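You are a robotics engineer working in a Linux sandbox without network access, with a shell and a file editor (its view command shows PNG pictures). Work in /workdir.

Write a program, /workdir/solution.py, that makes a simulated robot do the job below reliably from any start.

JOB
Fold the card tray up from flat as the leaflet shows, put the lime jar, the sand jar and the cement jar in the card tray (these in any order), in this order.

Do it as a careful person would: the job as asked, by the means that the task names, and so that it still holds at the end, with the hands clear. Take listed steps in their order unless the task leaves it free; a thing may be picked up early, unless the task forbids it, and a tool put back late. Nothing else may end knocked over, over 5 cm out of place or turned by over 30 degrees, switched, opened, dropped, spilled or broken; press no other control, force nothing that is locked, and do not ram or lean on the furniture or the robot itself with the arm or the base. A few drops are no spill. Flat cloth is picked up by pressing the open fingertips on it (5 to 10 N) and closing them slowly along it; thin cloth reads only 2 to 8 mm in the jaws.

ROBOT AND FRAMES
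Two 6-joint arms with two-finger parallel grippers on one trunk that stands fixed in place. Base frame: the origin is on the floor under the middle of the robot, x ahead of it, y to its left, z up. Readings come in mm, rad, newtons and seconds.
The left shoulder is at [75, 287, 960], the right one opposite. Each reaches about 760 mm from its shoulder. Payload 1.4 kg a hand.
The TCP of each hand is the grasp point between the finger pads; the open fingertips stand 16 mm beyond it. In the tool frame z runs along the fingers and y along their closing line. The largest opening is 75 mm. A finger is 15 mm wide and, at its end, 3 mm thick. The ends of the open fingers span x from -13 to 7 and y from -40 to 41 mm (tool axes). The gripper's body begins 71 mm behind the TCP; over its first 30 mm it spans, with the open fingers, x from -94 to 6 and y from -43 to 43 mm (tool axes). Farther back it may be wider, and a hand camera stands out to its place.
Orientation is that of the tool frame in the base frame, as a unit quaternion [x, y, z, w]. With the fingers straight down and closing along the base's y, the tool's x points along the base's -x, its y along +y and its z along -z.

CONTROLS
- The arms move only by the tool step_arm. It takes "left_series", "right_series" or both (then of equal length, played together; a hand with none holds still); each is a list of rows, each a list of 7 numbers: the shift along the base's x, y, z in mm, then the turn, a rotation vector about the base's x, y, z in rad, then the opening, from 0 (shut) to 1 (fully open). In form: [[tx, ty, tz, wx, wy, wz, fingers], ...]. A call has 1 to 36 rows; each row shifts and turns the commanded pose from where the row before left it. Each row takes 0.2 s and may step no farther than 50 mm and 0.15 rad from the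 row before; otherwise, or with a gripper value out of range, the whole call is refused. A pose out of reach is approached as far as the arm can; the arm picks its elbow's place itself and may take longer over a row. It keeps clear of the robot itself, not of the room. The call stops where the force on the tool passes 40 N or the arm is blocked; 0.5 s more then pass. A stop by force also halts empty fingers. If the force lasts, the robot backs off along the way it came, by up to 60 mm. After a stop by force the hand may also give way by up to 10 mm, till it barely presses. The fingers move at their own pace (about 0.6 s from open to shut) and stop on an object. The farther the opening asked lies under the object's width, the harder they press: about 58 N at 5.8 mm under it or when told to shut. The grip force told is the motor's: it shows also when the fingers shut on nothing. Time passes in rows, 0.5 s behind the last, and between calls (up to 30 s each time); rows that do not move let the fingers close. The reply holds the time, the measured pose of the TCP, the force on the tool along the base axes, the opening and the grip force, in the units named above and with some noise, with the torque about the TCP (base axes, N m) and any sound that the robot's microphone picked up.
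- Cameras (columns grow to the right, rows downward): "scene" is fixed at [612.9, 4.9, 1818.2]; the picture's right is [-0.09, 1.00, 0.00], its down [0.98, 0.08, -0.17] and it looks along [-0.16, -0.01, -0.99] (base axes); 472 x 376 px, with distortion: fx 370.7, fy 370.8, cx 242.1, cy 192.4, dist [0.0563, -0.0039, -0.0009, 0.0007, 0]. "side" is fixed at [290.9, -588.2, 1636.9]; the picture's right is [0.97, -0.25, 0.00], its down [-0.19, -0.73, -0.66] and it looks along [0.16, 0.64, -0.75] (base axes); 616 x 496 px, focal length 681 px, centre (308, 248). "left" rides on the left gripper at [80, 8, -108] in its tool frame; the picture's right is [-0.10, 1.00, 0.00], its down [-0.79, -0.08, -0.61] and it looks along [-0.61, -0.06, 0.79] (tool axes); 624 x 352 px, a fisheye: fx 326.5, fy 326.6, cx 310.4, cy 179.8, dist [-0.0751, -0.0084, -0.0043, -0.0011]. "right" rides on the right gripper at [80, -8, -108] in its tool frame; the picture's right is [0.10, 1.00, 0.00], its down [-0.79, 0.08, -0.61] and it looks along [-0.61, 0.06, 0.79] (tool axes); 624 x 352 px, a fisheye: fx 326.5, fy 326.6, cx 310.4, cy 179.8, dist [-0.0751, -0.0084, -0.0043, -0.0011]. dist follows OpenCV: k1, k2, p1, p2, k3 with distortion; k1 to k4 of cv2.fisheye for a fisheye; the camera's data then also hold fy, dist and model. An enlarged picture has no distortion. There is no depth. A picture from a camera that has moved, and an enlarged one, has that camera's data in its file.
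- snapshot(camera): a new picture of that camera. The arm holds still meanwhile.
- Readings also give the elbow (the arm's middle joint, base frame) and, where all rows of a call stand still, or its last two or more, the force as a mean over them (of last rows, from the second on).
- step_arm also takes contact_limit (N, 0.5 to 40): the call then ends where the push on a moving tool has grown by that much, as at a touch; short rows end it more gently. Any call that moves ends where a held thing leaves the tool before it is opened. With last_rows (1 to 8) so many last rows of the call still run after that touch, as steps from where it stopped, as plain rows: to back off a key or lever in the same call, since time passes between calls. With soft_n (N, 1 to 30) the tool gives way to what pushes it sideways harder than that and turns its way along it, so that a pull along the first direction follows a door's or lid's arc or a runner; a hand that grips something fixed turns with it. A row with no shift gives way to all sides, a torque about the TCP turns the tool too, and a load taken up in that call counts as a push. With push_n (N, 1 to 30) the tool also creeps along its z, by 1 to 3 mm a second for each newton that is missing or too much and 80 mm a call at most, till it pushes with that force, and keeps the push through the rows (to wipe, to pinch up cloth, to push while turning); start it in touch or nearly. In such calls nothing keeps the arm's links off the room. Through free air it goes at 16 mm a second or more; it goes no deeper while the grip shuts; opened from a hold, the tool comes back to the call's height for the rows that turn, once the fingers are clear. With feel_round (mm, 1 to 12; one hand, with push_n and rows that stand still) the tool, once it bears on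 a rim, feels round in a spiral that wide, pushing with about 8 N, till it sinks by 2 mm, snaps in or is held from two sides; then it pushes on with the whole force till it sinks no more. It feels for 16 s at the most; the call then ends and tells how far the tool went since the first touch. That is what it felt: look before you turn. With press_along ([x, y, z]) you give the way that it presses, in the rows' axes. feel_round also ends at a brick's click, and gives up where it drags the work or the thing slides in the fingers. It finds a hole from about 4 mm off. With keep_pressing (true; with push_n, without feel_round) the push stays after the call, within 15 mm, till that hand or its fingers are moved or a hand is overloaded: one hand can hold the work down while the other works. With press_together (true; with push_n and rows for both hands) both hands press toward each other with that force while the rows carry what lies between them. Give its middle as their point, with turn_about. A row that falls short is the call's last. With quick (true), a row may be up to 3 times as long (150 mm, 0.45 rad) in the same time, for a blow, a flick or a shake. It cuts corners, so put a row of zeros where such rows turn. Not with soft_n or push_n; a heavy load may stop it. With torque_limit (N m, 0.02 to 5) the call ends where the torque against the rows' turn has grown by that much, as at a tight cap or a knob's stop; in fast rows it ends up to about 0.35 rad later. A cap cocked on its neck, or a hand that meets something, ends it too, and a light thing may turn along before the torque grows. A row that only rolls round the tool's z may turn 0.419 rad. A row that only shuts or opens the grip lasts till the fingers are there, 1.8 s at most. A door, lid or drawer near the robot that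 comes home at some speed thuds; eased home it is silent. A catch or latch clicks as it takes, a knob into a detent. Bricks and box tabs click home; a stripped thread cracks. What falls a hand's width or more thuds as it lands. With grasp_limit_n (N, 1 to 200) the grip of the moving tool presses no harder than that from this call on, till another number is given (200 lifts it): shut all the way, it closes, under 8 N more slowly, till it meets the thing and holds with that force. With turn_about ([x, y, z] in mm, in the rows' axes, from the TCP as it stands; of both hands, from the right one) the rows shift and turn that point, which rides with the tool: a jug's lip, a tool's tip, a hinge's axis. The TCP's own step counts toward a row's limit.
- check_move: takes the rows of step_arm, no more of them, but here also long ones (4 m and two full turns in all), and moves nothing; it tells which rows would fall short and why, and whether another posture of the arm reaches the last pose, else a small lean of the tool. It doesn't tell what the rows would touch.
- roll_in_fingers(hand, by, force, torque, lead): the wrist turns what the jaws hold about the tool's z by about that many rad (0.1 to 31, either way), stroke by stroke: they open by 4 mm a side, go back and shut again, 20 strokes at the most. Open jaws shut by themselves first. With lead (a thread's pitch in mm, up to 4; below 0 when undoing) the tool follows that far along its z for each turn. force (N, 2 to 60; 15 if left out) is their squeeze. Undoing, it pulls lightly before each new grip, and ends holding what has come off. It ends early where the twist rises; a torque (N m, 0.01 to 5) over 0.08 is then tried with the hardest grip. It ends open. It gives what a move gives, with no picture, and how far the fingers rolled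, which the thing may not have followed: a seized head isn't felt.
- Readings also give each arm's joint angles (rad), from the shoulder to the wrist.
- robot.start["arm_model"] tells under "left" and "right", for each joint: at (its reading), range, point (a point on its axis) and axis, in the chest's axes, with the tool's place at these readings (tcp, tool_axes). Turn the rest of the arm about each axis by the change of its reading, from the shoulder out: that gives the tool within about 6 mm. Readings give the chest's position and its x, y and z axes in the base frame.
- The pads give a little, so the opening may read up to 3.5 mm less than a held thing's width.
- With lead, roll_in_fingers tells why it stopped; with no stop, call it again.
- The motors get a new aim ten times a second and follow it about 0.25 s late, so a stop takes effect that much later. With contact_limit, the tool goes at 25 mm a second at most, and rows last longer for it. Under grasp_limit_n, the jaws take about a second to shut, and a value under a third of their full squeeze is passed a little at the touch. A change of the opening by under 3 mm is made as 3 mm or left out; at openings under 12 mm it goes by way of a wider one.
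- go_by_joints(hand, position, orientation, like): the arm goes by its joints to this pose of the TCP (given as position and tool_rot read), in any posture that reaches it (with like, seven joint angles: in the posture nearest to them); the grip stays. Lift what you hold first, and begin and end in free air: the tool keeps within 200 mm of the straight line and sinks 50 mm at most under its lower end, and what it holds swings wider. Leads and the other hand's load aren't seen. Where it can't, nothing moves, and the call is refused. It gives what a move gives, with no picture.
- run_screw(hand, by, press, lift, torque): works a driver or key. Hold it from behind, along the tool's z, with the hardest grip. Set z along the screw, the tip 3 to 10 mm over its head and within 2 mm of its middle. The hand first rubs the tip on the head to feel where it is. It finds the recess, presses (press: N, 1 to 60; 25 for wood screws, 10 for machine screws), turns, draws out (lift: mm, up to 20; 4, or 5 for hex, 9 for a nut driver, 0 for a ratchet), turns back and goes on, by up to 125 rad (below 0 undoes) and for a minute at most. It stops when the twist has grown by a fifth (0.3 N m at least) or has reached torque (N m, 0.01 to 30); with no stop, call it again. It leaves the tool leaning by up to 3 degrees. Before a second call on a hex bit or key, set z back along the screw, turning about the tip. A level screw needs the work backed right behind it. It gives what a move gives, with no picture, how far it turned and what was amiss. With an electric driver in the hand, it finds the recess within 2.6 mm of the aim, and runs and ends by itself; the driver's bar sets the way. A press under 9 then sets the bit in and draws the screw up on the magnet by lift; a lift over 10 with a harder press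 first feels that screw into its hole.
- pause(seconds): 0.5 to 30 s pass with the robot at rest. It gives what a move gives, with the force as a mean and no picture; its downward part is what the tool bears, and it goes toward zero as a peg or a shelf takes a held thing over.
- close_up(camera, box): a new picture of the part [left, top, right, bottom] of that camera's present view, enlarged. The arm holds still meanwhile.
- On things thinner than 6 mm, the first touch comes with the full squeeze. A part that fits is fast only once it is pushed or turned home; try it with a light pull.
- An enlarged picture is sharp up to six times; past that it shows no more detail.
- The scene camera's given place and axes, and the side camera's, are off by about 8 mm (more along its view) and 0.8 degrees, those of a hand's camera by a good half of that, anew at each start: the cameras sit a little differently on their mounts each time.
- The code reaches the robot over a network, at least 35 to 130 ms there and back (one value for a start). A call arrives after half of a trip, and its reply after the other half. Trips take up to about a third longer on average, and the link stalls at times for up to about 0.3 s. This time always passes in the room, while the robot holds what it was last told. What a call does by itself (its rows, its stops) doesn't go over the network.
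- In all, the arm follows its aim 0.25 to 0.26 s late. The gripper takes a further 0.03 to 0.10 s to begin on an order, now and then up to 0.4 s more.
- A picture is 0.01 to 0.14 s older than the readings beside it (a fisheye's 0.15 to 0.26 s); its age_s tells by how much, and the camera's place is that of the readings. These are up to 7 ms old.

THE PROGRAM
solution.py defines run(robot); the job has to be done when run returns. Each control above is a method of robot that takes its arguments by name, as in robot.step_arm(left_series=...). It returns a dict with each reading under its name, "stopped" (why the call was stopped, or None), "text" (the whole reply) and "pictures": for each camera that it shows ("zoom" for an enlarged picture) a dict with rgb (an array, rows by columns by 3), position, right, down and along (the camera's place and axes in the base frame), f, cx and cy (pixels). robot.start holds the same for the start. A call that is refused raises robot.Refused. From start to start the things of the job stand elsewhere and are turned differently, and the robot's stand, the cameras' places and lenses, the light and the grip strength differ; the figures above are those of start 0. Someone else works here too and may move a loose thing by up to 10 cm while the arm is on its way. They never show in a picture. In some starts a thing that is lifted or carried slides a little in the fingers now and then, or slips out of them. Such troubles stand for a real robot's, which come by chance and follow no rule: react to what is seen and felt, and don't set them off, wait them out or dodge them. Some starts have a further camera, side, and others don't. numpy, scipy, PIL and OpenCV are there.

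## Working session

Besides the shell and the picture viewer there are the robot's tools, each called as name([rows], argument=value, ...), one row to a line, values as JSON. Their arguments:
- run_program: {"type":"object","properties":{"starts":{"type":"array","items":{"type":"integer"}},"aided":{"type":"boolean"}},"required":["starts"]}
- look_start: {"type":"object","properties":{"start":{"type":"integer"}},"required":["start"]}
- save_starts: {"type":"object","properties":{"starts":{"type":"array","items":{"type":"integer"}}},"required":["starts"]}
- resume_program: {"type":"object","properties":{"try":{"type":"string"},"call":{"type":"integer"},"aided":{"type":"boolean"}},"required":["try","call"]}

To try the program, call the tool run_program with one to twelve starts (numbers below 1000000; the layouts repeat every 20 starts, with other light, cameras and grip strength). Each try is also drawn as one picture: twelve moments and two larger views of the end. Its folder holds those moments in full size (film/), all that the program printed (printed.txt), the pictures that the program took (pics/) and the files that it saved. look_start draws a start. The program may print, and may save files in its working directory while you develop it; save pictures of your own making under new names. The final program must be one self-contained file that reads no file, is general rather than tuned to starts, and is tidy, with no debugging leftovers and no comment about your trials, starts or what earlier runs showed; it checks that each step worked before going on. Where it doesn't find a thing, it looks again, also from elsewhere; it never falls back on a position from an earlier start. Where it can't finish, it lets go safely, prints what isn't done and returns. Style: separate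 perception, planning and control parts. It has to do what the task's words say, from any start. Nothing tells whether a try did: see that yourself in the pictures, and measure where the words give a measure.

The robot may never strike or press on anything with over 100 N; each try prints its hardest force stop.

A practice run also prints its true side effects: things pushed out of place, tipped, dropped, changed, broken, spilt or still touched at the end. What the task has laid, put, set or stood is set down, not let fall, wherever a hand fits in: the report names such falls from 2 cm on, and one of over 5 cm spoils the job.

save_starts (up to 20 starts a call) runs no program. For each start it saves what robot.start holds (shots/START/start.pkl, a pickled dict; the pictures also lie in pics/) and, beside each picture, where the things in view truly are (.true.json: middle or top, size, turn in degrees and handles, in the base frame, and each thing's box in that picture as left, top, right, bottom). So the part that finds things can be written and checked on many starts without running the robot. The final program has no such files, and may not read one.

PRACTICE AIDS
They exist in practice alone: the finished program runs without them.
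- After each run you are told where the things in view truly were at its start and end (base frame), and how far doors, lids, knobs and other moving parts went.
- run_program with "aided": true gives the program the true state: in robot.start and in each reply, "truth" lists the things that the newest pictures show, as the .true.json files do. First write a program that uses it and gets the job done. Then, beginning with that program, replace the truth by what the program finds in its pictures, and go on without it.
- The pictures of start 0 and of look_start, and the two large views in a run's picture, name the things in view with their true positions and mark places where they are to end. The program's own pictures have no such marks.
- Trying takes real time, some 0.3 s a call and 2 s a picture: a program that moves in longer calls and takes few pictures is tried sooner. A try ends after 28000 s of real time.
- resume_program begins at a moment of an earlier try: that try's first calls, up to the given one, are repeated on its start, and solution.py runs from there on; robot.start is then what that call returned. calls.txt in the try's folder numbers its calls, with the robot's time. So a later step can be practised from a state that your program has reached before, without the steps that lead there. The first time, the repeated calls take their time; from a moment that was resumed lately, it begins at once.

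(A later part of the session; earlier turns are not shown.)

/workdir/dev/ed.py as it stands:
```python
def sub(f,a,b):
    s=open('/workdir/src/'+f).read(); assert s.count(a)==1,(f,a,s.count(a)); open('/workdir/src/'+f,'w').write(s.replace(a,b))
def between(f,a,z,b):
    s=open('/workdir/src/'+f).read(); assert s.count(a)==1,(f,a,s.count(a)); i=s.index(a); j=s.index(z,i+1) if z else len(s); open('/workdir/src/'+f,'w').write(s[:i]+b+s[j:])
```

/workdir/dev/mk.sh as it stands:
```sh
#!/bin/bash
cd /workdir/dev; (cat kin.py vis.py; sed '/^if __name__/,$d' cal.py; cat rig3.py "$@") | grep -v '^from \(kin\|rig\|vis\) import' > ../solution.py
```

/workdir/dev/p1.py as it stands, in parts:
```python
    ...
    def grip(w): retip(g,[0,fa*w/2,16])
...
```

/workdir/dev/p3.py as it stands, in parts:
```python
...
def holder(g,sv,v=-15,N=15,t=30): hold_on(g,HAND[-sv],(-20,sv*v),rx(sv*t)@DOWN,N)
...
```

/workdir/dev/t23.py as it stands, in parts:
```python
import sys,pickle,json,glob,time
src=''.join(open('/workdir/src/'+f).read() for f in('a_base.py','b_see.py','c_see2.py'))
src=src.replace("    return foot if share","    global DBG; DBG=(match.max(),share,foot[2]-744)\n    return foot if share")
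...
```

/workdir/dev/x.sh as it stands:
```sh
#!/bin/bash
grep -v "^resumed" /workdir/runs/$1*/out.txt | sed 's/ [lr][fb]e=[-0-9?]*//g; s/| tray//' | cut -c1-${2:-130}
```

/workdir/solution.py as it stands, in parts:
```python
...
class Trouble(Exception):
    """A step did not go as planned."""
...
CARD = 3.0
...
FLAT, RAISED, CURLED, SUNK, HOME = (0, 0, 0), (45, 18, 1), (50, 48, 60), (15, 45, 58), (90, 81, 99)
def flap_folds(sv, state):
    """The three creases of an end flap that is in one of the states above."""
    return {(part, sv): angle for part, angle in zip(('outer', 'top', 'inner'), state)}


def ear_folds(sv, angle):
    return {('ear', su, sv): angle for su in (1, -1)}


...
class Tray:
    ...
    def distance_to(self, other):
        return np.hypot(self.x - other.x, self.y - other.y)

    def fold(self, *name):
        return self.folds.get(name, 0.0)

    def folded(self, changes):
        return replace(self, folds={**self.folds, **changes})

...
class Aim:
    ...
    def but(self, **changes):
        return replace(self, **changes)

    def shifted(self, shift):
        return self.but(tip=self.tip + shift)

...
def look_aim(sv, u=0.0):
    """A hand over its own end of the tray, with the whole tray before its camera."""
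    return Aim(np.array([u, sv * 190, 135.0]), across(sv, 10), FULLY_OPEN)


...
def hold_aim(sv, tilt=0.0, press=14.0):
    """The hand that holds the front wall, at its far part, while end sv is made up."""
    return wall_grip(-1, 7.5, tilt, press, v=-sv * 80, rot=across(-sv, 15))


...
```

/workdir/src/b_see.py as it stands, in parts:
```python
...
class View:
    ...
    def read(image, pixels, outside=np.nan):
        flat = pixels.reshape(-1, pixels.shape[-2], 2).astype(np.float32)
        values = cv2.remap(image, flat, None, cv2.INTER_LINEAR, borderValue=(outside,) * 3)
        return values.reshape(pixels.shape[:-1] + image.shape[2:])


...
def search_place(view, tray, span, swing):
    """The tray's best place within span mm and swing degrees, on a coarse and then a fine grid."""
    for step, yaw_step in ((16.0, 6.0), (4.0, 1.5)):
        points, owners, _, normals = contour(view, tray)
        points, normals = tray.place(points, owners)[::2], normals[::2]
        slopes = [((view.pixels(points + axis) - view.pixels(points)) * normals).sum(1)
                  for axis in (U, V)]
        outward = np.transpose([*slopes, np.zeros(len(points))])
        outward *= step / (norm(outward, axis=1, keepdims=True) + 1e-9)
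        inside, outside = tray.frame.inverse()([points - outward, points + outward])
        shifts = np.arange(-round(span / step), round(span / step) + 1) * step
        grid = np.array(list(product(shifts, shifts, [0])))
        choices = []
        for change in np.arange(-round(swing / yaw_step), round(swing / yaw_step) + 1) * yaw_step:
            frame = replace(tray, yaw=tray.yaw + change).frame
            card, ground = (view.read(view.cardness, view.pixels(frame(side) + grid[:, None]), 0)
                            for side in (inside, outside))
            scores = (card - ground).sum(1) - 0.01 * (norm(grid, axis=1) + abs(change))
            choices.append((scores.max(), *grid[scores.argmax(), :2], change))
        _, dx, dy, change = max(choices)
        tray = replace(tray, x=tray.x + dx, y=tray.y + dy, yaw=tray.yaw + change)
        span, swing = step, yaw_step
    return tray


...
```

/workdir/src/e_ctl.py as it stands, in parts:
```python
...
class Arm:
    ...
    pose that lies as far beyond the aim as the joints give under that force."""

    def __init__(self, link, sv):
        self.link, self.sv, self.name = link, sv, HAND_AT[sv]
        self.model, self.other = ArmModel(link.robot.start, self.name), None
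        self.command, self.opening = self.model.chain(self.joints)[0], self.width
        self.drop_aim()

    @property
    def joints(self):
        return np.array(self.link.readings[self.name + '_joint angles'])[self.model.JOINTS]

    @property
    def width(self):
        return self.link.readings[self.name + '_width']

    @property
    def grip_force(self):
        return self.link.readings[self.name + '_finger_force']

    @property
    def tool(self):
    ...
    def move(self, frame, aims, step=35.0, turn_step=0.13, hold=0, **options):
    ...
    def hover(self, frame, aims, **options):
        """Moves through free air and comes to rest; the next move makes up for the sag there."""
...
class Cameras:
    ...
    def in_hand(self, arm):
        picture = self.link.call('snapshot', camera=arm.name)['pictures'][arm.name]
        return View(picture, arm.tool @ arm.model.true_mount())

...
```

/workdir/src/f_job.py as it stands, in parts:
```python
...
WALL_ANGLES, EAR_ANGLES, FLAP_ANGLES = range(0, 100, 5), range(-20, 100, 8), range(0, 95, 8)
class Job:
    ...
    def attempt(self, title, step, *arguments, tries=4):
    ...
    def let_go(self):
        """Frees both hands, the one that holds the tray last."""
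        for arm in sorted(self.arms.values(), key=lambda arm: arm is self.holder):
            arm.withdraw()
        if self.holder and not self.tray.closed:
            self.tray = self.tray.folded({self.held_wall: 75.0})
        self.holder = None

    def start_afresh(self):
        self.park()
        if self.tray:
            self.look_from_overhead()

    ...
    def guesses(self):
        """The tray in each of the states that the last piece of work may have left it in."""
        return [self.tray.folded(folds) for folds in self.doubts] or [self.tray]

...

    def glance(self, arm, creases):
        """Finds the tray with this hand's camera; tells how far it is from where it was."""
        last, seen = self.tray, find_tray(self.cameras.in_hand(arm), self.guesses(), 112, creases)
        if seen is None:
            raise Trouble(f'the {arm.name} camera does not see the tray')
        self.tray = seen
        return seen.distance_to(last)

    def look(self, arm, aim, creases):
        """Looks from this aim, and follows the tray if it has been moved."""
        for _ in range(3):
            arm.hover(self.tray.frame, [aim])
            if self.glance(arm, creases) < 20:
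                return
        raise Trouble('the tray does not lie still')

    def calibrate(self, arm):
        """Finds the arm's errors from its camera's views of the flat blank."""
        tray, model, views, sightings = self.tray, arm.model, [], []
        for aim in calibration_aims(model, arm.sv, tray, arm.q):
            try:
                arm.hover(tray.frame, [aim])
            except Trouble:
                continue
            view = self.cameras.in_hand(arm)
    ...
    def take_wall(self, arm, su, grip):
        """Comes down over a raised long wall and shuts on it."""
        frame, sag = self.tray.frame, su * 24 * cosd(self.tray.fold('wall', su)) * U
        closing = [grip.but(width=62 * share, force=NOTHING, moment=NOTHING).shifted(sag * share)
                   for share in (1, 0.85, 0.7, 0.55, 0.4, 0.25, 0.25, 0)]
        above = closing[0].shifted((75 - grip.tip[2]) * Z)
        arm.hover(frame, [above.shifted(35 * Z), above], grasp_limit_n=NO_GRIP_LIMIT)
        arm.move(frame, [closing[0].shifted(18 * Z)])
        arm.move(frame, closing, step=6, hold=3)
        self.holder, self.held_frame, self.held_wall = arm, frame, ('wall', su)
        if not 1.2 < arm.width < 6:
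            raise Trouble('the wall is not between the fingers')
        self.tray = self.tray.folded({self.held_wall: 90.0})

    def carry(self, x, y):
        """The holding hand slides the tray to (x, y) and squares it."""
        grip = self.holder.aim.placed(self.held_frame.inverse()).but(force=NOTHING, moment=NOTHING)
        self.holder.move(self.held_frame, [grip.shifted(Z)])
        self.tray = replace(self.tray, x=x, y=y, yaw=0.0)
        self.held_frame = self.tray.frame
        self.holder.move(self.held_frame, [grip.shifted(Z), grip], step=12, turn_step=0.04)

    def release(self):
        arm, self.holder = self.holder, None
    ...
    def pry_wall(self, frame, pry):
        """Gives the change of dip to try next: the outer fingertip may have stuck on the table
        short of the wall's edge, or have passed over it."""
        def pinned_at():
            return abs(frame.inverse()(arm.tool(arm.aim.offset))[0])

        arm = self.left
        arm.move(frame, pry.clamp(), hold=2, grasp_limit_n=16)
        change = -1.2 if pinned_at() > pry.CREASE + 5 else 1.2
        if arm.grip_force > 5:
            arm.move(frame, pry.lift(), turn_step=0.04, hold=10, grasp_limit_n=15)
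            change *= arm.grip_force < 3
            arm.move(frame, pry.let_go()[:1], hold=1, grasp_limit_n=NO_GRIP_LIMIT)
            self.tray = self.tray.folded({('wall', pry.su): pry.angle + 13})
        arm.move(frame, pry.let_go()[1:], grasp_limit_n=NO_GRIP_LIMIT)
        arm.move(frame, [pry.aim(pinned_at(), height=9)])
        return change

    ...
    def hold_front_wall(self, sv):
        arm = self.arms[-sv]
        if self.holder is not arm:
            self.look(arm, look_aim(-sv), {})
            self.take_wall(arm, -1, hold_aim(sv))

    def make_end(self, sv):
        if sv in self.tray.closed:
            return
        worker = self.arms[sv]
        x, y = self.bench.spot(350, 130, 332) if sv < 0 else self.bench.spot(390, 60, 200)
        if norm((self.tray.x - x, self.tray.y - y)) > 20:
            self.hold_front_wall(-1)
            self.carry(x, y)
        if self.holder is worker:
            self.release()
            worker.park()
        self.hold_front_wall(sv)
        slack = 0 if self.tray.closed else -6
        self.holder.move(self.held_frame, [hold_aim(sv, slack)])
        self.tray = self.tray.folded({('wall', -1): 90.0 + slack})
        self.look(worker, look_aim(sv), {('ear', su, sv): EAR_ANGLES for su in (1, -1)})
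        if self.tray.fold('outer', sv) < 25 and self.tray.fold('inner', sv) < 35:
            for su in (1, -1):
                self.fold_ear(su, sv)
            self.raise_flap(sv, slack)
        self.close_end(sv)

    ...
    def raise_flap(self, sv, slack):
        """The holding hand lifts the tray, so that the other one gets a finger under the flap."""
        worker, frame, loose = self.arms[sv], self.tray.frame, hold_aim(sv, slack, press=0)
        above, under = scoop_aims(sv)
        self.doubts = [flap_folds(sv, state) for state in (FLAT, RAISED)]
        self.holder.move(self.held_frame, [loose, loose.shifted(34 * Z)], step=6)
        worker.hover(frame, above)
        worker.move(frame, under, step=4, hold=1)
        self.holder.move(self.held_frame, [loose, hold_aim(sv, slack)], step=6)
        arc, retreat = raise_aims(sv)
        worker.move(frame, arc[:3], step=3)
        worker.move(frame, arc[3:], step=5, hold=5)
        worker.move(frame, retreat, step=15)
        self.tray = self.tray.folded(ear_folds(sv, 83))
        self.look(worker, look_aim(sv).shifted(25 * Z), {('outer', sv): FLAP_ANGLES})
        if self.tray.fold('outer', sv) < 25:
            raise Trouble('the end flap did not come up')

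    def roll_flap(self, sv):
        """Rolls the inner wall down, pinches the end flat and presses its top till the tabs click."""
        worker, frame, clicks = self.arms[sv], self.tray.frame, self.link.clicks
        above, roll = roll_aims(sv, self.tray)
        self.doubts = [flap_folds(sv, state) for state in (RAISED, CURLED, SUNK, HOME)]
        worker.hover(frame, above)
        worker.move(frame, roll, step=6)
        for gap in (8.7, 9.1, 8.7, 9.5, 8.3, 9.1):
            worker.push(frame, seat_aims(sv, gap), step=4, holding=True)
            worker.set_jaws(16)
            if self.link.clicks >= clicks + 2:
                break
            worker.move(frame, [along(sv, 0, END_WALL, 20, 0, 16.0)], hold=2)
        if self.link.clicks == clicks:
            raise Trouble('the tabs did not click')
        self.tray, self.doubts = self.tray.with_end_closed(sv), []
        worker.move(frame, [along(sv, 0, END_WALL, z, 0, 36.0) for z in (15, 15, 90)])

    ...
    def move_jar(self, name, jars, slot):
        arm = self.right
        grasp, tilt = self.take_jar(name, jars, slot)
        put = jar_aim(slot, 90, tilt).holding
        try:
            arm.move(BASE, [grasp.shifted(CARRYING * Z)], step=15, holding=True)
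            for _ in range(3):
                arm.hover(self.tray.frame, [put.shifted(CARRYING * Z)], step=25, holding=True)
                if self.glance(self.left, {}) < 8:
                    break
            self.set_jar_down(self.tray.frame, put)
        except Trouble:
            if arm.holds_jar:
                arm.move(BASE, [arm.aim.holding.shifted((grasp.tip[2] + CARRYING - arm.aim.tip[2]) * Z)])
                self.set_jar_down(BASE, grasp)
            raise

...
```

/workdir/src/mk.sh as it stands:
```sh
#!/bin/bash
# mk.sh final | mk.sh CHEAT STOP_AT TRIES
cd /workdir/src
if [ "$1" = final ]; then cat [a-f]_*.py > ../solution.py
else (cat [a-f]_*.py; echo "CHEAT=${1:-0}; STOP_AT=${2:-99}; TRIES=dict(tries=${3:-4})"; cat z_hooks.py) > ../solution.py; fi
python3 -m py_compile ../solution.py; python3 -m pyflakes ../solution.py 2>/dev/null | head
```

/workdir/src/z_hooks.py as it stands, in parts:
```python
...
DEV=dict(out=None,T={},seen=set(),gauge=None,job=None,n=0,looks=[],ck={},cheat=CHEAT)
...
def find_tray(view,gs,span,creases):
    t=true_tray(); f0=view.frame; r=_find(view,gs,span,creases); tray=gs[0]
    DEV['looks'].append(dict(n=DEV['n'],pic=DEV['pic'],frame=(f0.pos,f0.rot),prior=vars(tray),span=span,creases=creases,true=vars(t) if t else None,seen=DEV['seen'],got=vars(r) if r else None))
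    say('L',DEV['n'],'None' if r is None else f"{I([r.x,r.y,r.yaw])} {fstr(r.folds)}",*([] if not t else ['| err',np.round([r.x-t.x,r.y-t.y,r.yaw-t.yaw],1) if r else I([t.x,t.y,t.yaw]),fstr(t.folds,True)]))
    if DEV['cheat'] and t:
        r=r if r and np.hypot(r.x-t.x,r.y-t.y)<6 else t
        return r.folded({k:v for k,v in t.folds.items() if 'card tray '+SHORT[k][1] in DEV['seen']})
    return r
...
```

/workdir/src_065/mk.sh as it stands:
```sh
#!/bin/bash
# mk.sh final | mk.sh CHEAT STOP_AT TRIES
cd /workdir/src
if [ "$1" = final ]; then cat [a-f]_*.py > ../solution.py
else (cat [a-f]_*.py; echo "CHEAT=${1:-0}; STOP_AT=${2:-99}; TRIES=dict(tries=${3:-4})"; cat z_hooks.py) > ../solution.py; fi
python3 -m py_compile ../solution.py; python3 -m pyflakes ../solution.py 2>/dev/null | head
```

View /workdir/pics/m.png

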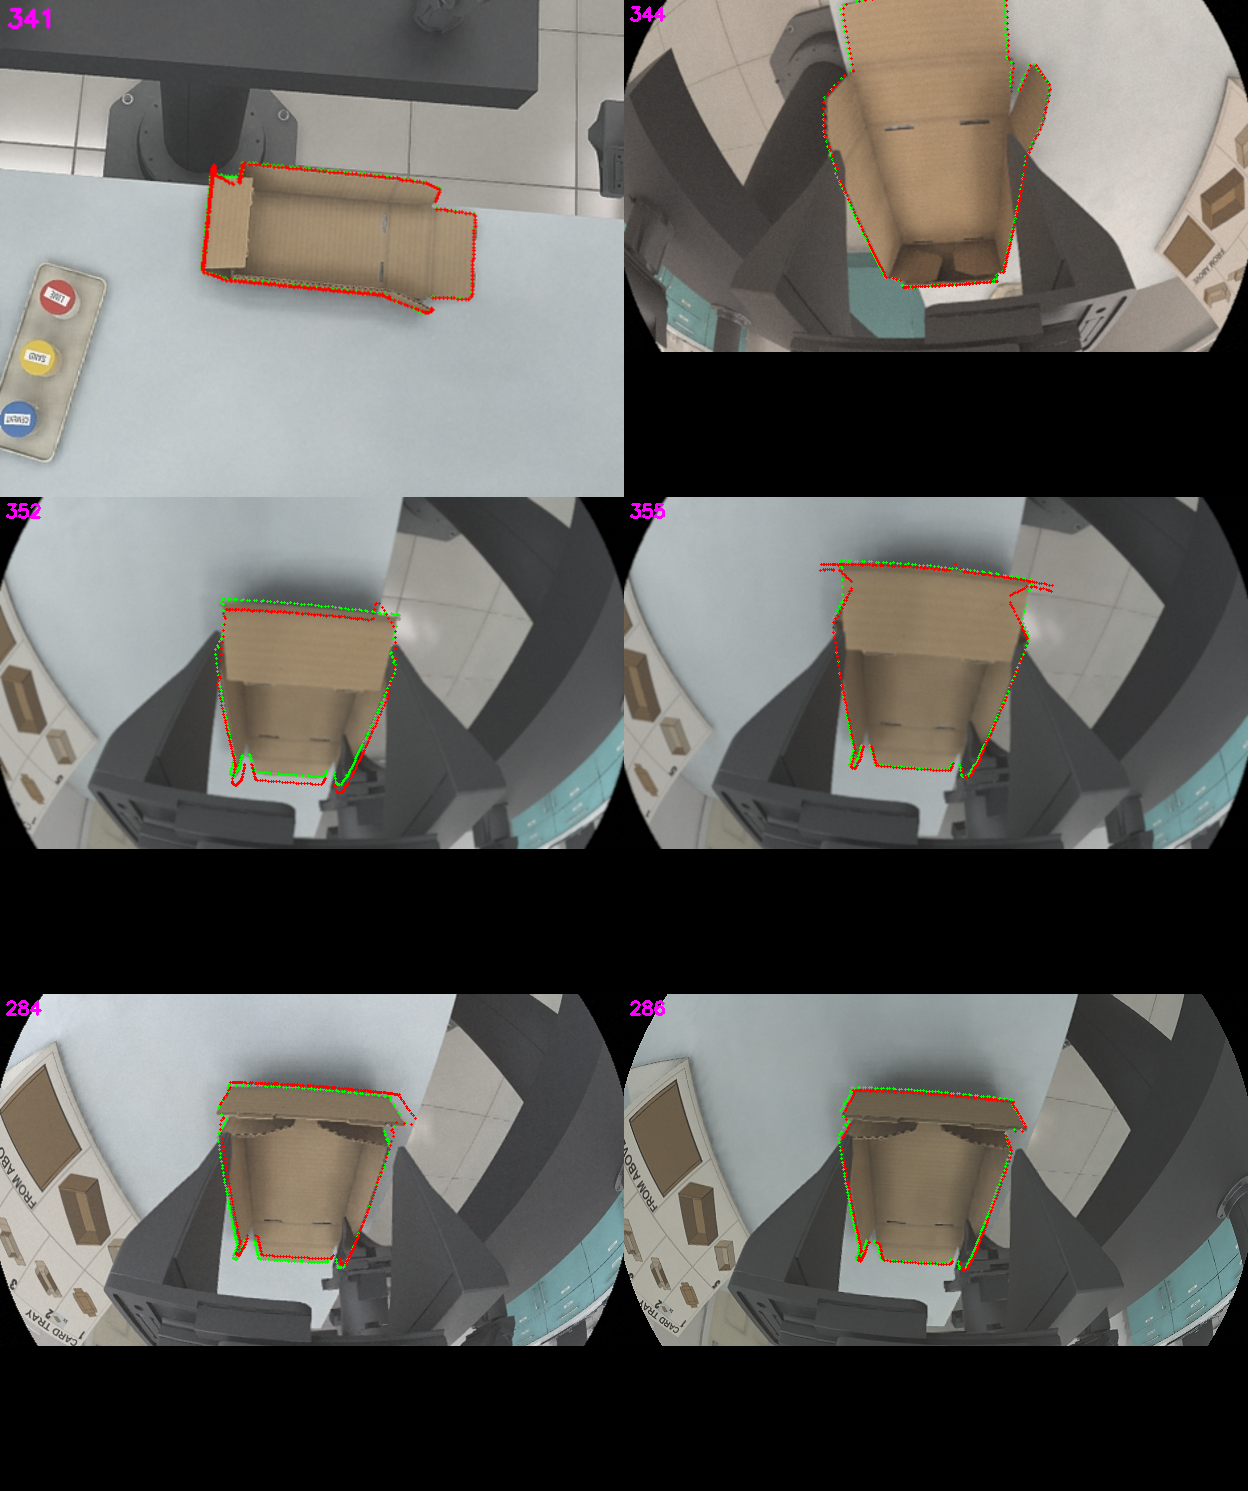

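```bash
cd /workdir && python3 - <<'E'
exec(open('dev/ed.py').read())
sub('b_see.py',"""    for step, yaw_step in ((16.0, 6.0), (4.0, 1.5)):
""","""    for step, yaw_step in ((16.0, 6.0), (4.0, 1.5))[span < 16:]:
""")
sub('e_ctl.py',"""    @property
    def holds_jar(self):""","""    @property
    def holds_card(self):
        return 1.2 < self.width < 2 * CARD

    @property
    def holds_jar(self):""")
between('f_job.py',"    def glance(self, arm, creases):","    def calibrate(self, arm):",'''    def glance(self, arm, creases):
        """The tray as this hand's camera shows it. A held one can't have gone far."""
        seen = find_tray(self.cameras.in_hand(arm), self.guesses(), 12 if self.holder else 112, creases)
        if seen is None:
            raise Trouble(f'the {arm.name} camera does not see the tray')
        return seen

    def look(self, arm, aim, creases):
        """Looks from this aim, and follows the tray if it has been moved."""
        for _ in range(3):
            arm.hover(self.tray.frame, [aim])
            last, self.tray = self.tray, self.glance(arm, creases)
            if self.tray.distance_to(last) < 20:
                return
        raise Trouble('the tray does not lie still')

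''')
sub('f_job.py',"""        if not 1.2 < arm.width < 6:
            raise Trouble('the wall is not between the fingers')
        self.tray = self.tray.folded({self.held_wall: 90.0})
""","""        self.check_hold()
        self.tray = self.tray.folded({self.held_wall: 90.0})

    def check_hold(self):
        if not self.holder.holds_card:
            raise Trouble('the wall is not between the fingers')
""")
sub('f_job.py',"""[grip.shifted(Z), grip], step=12, turn_step=0.04)
""","""[grip.shifted(Z), grip], step=12, turn_step=0.04)
        self.check_hold()
""")
sub('f_job.py',"change = -1.2 if pinned_at() > pry.CREASE + 5 else 1.2","change = -1.3 if pinned_at() > pry.CREASE + 5 else 0.8")
sub('f_job.py',"""        self.hold_front_wall(sv)
        slack =""","""        self.hold_front_wall(sv)
        self.doubts = []  # the holding hand has seen the flap from across the tray, where its state shows
        slack =""")
sub('f_job.py',"""        self.look(worker, look_aim(sv), {('ear', su, sv): EAR_ANGLES for su in (1, -1)})
        if self.tray.fold('outer', sv) < 25 and self.tray.fold('inner', sv) < 35:
""","""        flat = self.tray.fold('outer', sv) < 25 and self.tray.fold('inner', sv) < 35
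        self.look(worker, look_aim(sv), {('ear', su, sv): EAR_ANGLES for su in (1, -1) if flat})
        if flat:
""")
sub('f_job.py',"""        worker = self.arms[sv]
        self.holder.move(self.held_frame, [hold_aim(sv).but(""","""        worker = self.arms[sv]
        self.check_hold()
        self.holder.move(self.held_frame, [hold_aim(sv).but(""")
sub('f_job.py',"""        worker.hover(frame, above)
        worker.move(frame, under, step=4, hold=1)
        self.holder.move(self.held_frame, [loose, hold_aim(sv, slack)], step=6)
""","""        worker.hover(frame, above)
        self.check_hold()
        worker.move(frame, under, step=4, hold=1)
        self.check_hold()
        self.holder.move(self.held_frame, [loose, hold_aim(sv, slack)], step=6)
""")
sub('f_job.py',"""        self.tray = self.tray.folded(ear_folds(sv, 83))
        self.look(worker, look_aim(sv).shifted(25 * Z), {('outer', sv): FLAP_ANGLES})
        if self.tray.fold('outer', sv) < 25:
""","""        self.tray, self.doubts = self.tray.folded({**ear_folds(sv, 83), **flap_folds(sv, RAISED)}), []
        self.look(worker, look_aim(sv).shifted(25 * Z), {('outer', sv): FLAP_ANGLES})
        if self.tray.fold('outer', sv) < 25:
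            self.tray = self.tray.folded(flap_folds(sv, FLAT))
""")
sub('f_job.py',"for gap in (8.7, 9.1, 8.7, 9.5, 8.3, 9.1):","for gap in (8.7, 9.1, 8.7, 9.5, 8.3, 9.1, 8.7, 9.9, 8.0, 9.3, 8.7, 9.1):")
sub('f_job.py',"""                if self.glance(self.left, {}) < 8:
                    break
""","""                seen = self.glance(self.left, {})
                if seen.distance_to(self.tray) < 12:
                    break
                self.tray = seen
""")
sub('z_hooks.py',"prior=vars(tray),","prior=vars(tray),guesses=[vars(g) for g in gs],")
E
bash src/mk.sh 0 99 4 && cat >> solution.py <<'E'
def EXP(job):
    DEV['i']=6
    job.doubts=[flap_folds(-1,s) for s in (RAISED,CURLED,SUNK,HOME)]
    job.let_go(); job.start_afresh()
    job.attempt('end',job.make_end,-1,tries=2)
E
```

```text
(no output)
```

resume_program(try="067_start0", call=332, aided=true)

```text
start 0: the program ran to its end; ended at 610 s after 39 calls; force stops 0; side effects: keep box front is still touched; picture: runs/073_start0/film.png
truly, at the start (base frame, mm): card tray middle [418.0, 129.0, 741.0], turned -87.0 degrees; lime jar middle [477.0, -167.0, 777.0], turned -102.0 degrees; card tray inside top [422.0, 129.0, 743.0], turned -87.0 degrees; sand jar middle [557.0, -183.0, 777.0], turned -102.0 degrees; cement jar middle [637.0, -199.0, 777.0], turned -102.0 degrees; card tray front wall middle [322.0, 124.0, 741.0], turned to 0.0 degrees (shut 90.0, open 0.0); card tray right front ear middle [331.0, -11.0, 741.0], turned to 0.0 degrees (shut 90.0, open 0.0); card tray left front ear middle [317.0, 258.0, 741.0], turned to 0.0 degrees (shut 90.0, open 0.0); card tray right outer wall middle [425.0, -9.0, 741.0], turned to 0.0 degrees (shut 90.0, open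 0.0); card tray left outer wall middle [411.0, 266.0, 741.0], turned to 0.0 degrees (shut 90.0, open 0.0); card tray right wall top middle [427.0, -41.0, 741.0], turned to 0.0 degrees (shut 90.0, open 0.0); card tray left wall top middle [409.0, 298.0, 741.0], turned to 0.0 degrees (shut 90.0, open 0.0); card tray right inner wall middle [428.0, -73.0, 741.0], turned to 0.0 degrees (shut 90.0, open 0.0); card tray back wall middle [514.0, 133.0, 741.0], turned to 0.0 degrees (shut 90.0, open 0.0); card tray left inner wall middle [408.0, 330.0, 741.0], turned to 0.0 degrees (shut 90.0, open 0.0); card tray right back ear middle [519.0, -1.0, 741.0], turned to 0.0 degrees (shut 90.0, open 0.0)
truly, at the end (base frame, mm): card tray middle [360.0, 167.0, 742.0], turned -92.0 degrees; lime jar middle [477.0, -167.0, 777.0], turned -102.0 degrees; card tray inside top [364.0, 167.0, 743.0], turned -92.0 degrees; sand jar middle [557.0, -183.0, 777.0], turned -102.0 degrees; cement jar middle [637.0, -199.0, 777.0], turned -102.0 degrees; card tray left front ear middle [298.0, 304.0, 769.0], turned to -0.1 degrees (shut 90.0, open 0.0); card tray front wall middle [294.0, 170.0, 771.0], turned to 90.2 degrees (shut 90.0, open 0.0); card tray left outer wall middle [365.0, 305.0, 742.0], turned to 0.4 degrees (shut 90.0, open 0.0); card tray left wall top middle [366.0, 337.0, 742.0], turned to -0.1 degrees (shut 90.0, open 0.0); card tray left inner wall middle [367.0, 369.0, 742.0], turned to -0.1 degrees (shut 90.0, open 0.0); card tray left back ear middle [441.0, 298.0, 769.0], turned to -17.8 degrees (shut 90.0, open 0.0); card tray back wall middle [428.0, 165.0, 771.0], turned to 87.8 degrees (shut 90.0, open 0.0); card tray right front ear middle [320.0, 64.0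, 769.0], turned to 89.6 degrees (shut 90.0, open 0.0); card tray right inner wall middle [357.0, 66.0, 772.0], turned to 98.4 degrees (shut 90.0, open 0.0); card tray right outer wall middle [356.0, 59.0, 771.0], turned to 89.6 degrees (shut 90.0, open 0.0); card tray right wall top middle [357.0, 62.0, 800.0], turned to 80.8 degrees (shut 90.0, open 0.0)
truly, parts that move: card tray front wall turns from 90 (shut) to 0 (open) degrees: 0 at the start, 0 to 90.3 on the way, 90.2 at the end; card tray right front ear turns from 90 (shut) to 0 (open) degrees: 0 at the start, 0 to 89.6 on the way, 89.6 at the end; card tray left front ear turns from 90 (shut) to 0 (open) degrees: 0 at the start, -0.1 to 0 on the way, -0.1 at the end; card tray right outer wall turns from 90 (shut) to 0 (open) degrees: 0 at the start, 0 to 89.7 on the way, 89.6 at the end; card tray left outer wall turns from 90 (shut) to 0 (open) degrees: 0 at the start, 0 to 0.4 on the way, 0.4 at the end; card tray right wall top turns from 90 (shut) to 0 (open) degrees: 0 at the start, 0 to 81.3 on the way, 80.8 at the end; card tray left wall top turns from 90 (shut) to 0 (open) degrees: 0 at the start, -0.1 to 0 on the way, -0.1 at the end; card tray right inner wall turns from 90 (shut) to 0 (open) degrees: 0 at the start, 0 to 99.1 on the way, 98.4 at the end
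```

```bash
cd /workdir && bash dev/x.sh 073 120 | cut -c1-125
```

```text
L 342 [359,163,-1] F=73 B=80 ro=52 rt=32 ri=7 | err [ 1.9  0.9 -0.3] F=73 B=86 ro=50? rt=48? ri=62?
L 346 [358,162,-1] F=72 B=87 ro=50 rt=48 ri=59 | err [ 1.4 -0.1 -0.5] F=73 B=86 ro=50 rt=48? ri=62
 . 347 take_wall l [-73,82,77] d[1,2,2] F[-1,-1,-2] w62.3/0  [-1,0,1,0] F=73 B=86 ro=50 rt=48? ri=62
 . 349 take_wall l [-74,79,27] d[0,-1,0] F[0,-1,-2] w62.3/0  [-1,0,1,0] F=73 B=86 ro=50 rt=48? ri=62
 . 350 take_wall l [-65,78,8] d[2,-2,-1] F[2,-2,-1] w2.0/58  [1,-1,0,0] F=90 B=86 ro=49 rt=48? ri=62
 . 351 make_end l [-65,78,9] d[3,-2,0] F[-2,2,-13] w2.0/58  [0,0,0,0] F=83 B=86 ro=49 rt=48? ri=62
L 354 [356,163,-2] F=84 B=86 ro=48 rt=46 ri=58 | err [-1.8  1.4  0. ] F=83 B=86? ro=49 rt=48 ri=62
= 354 close_end -1
 . 355 close_end l [-62,76,9] d[2,-2,0] F[0,0,-13] w2.0/58  [2,-1,0,0] F=90 B=86? ro=49 rt=48 ri=62
 . 356 close_end r [101,-91,77] d[1,1,-1] F[5,3,0] w0.0/44  [2,-1,0,0] F=90 B=86 ro=49 rt=48 ri=62
 . 358 close_end r [76,-94,41] d[1,-2,-1] F[-3,-2,0] w0.0/45  [2,-1,0,0] F=90 B=91 ro=49 rt=48 ri=62
 . 359 close_end r [81,-92,131] d[1,0,1] F[-6,-4,1] w0.0/45  [1,-1,0,0] F=90 B=86 ro=49 rt=48 ri=62
 . 360 roll_flap r [-3,-226,31] d[1,-1,1] F[-2,-2,0] w75.1/0  [1,-1,0,0] F=90 B=86? ro=49 rt=48 ri=62
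 . 363 roll_flap r [-6,-95,12] d[-2,0,-3] F[1,0,0] w16.8/1  [1,-1,0,0] F=90 B=86 ro=89 rt=74 ri=99
  ! 364 heard: click, click
 . 364 roll_flap r [-6,-106,7] d[-2,0,-5] F[4,4,2] w9.3/8  [1,-1,0,0] F=90 B=88 ro=90 rt=81 ri=99
 . 365 roll_flap r [-6,-107,8] d[-2,0,-4] F[0,0,1] w16.2/0  [1,-1,0,0] F=90 B=88 ro=90 rt=81 ri=98
 . 366 roll_flap r [-3,-105,89] d[1,1,-1] F[-3,-5,1] w36.2/0  [1,-1,0,0] F=90 B=88 ro=90 rt=81 ri=98
 . 367 close_end r [-27,-137,125] d[1,1,0] F[-2,-2,1] w36.2/0  [1,-1,0,0] F=90 B=88? ro=90 rt=81 ri=98
 . 370 close_end r [-66,-585,247] d[1,0,2] F[4,-2,2] w75.1/0  [1,-1,0,0] F=90 B=88 ro=90 rt=81 ri=98
DONE 371 610.1
```

```bash
cd /workdir && bash src/mk.sh 0 99 4 && rm -rf src_072 && cp -r src src_072
```

```text
(no output)
```

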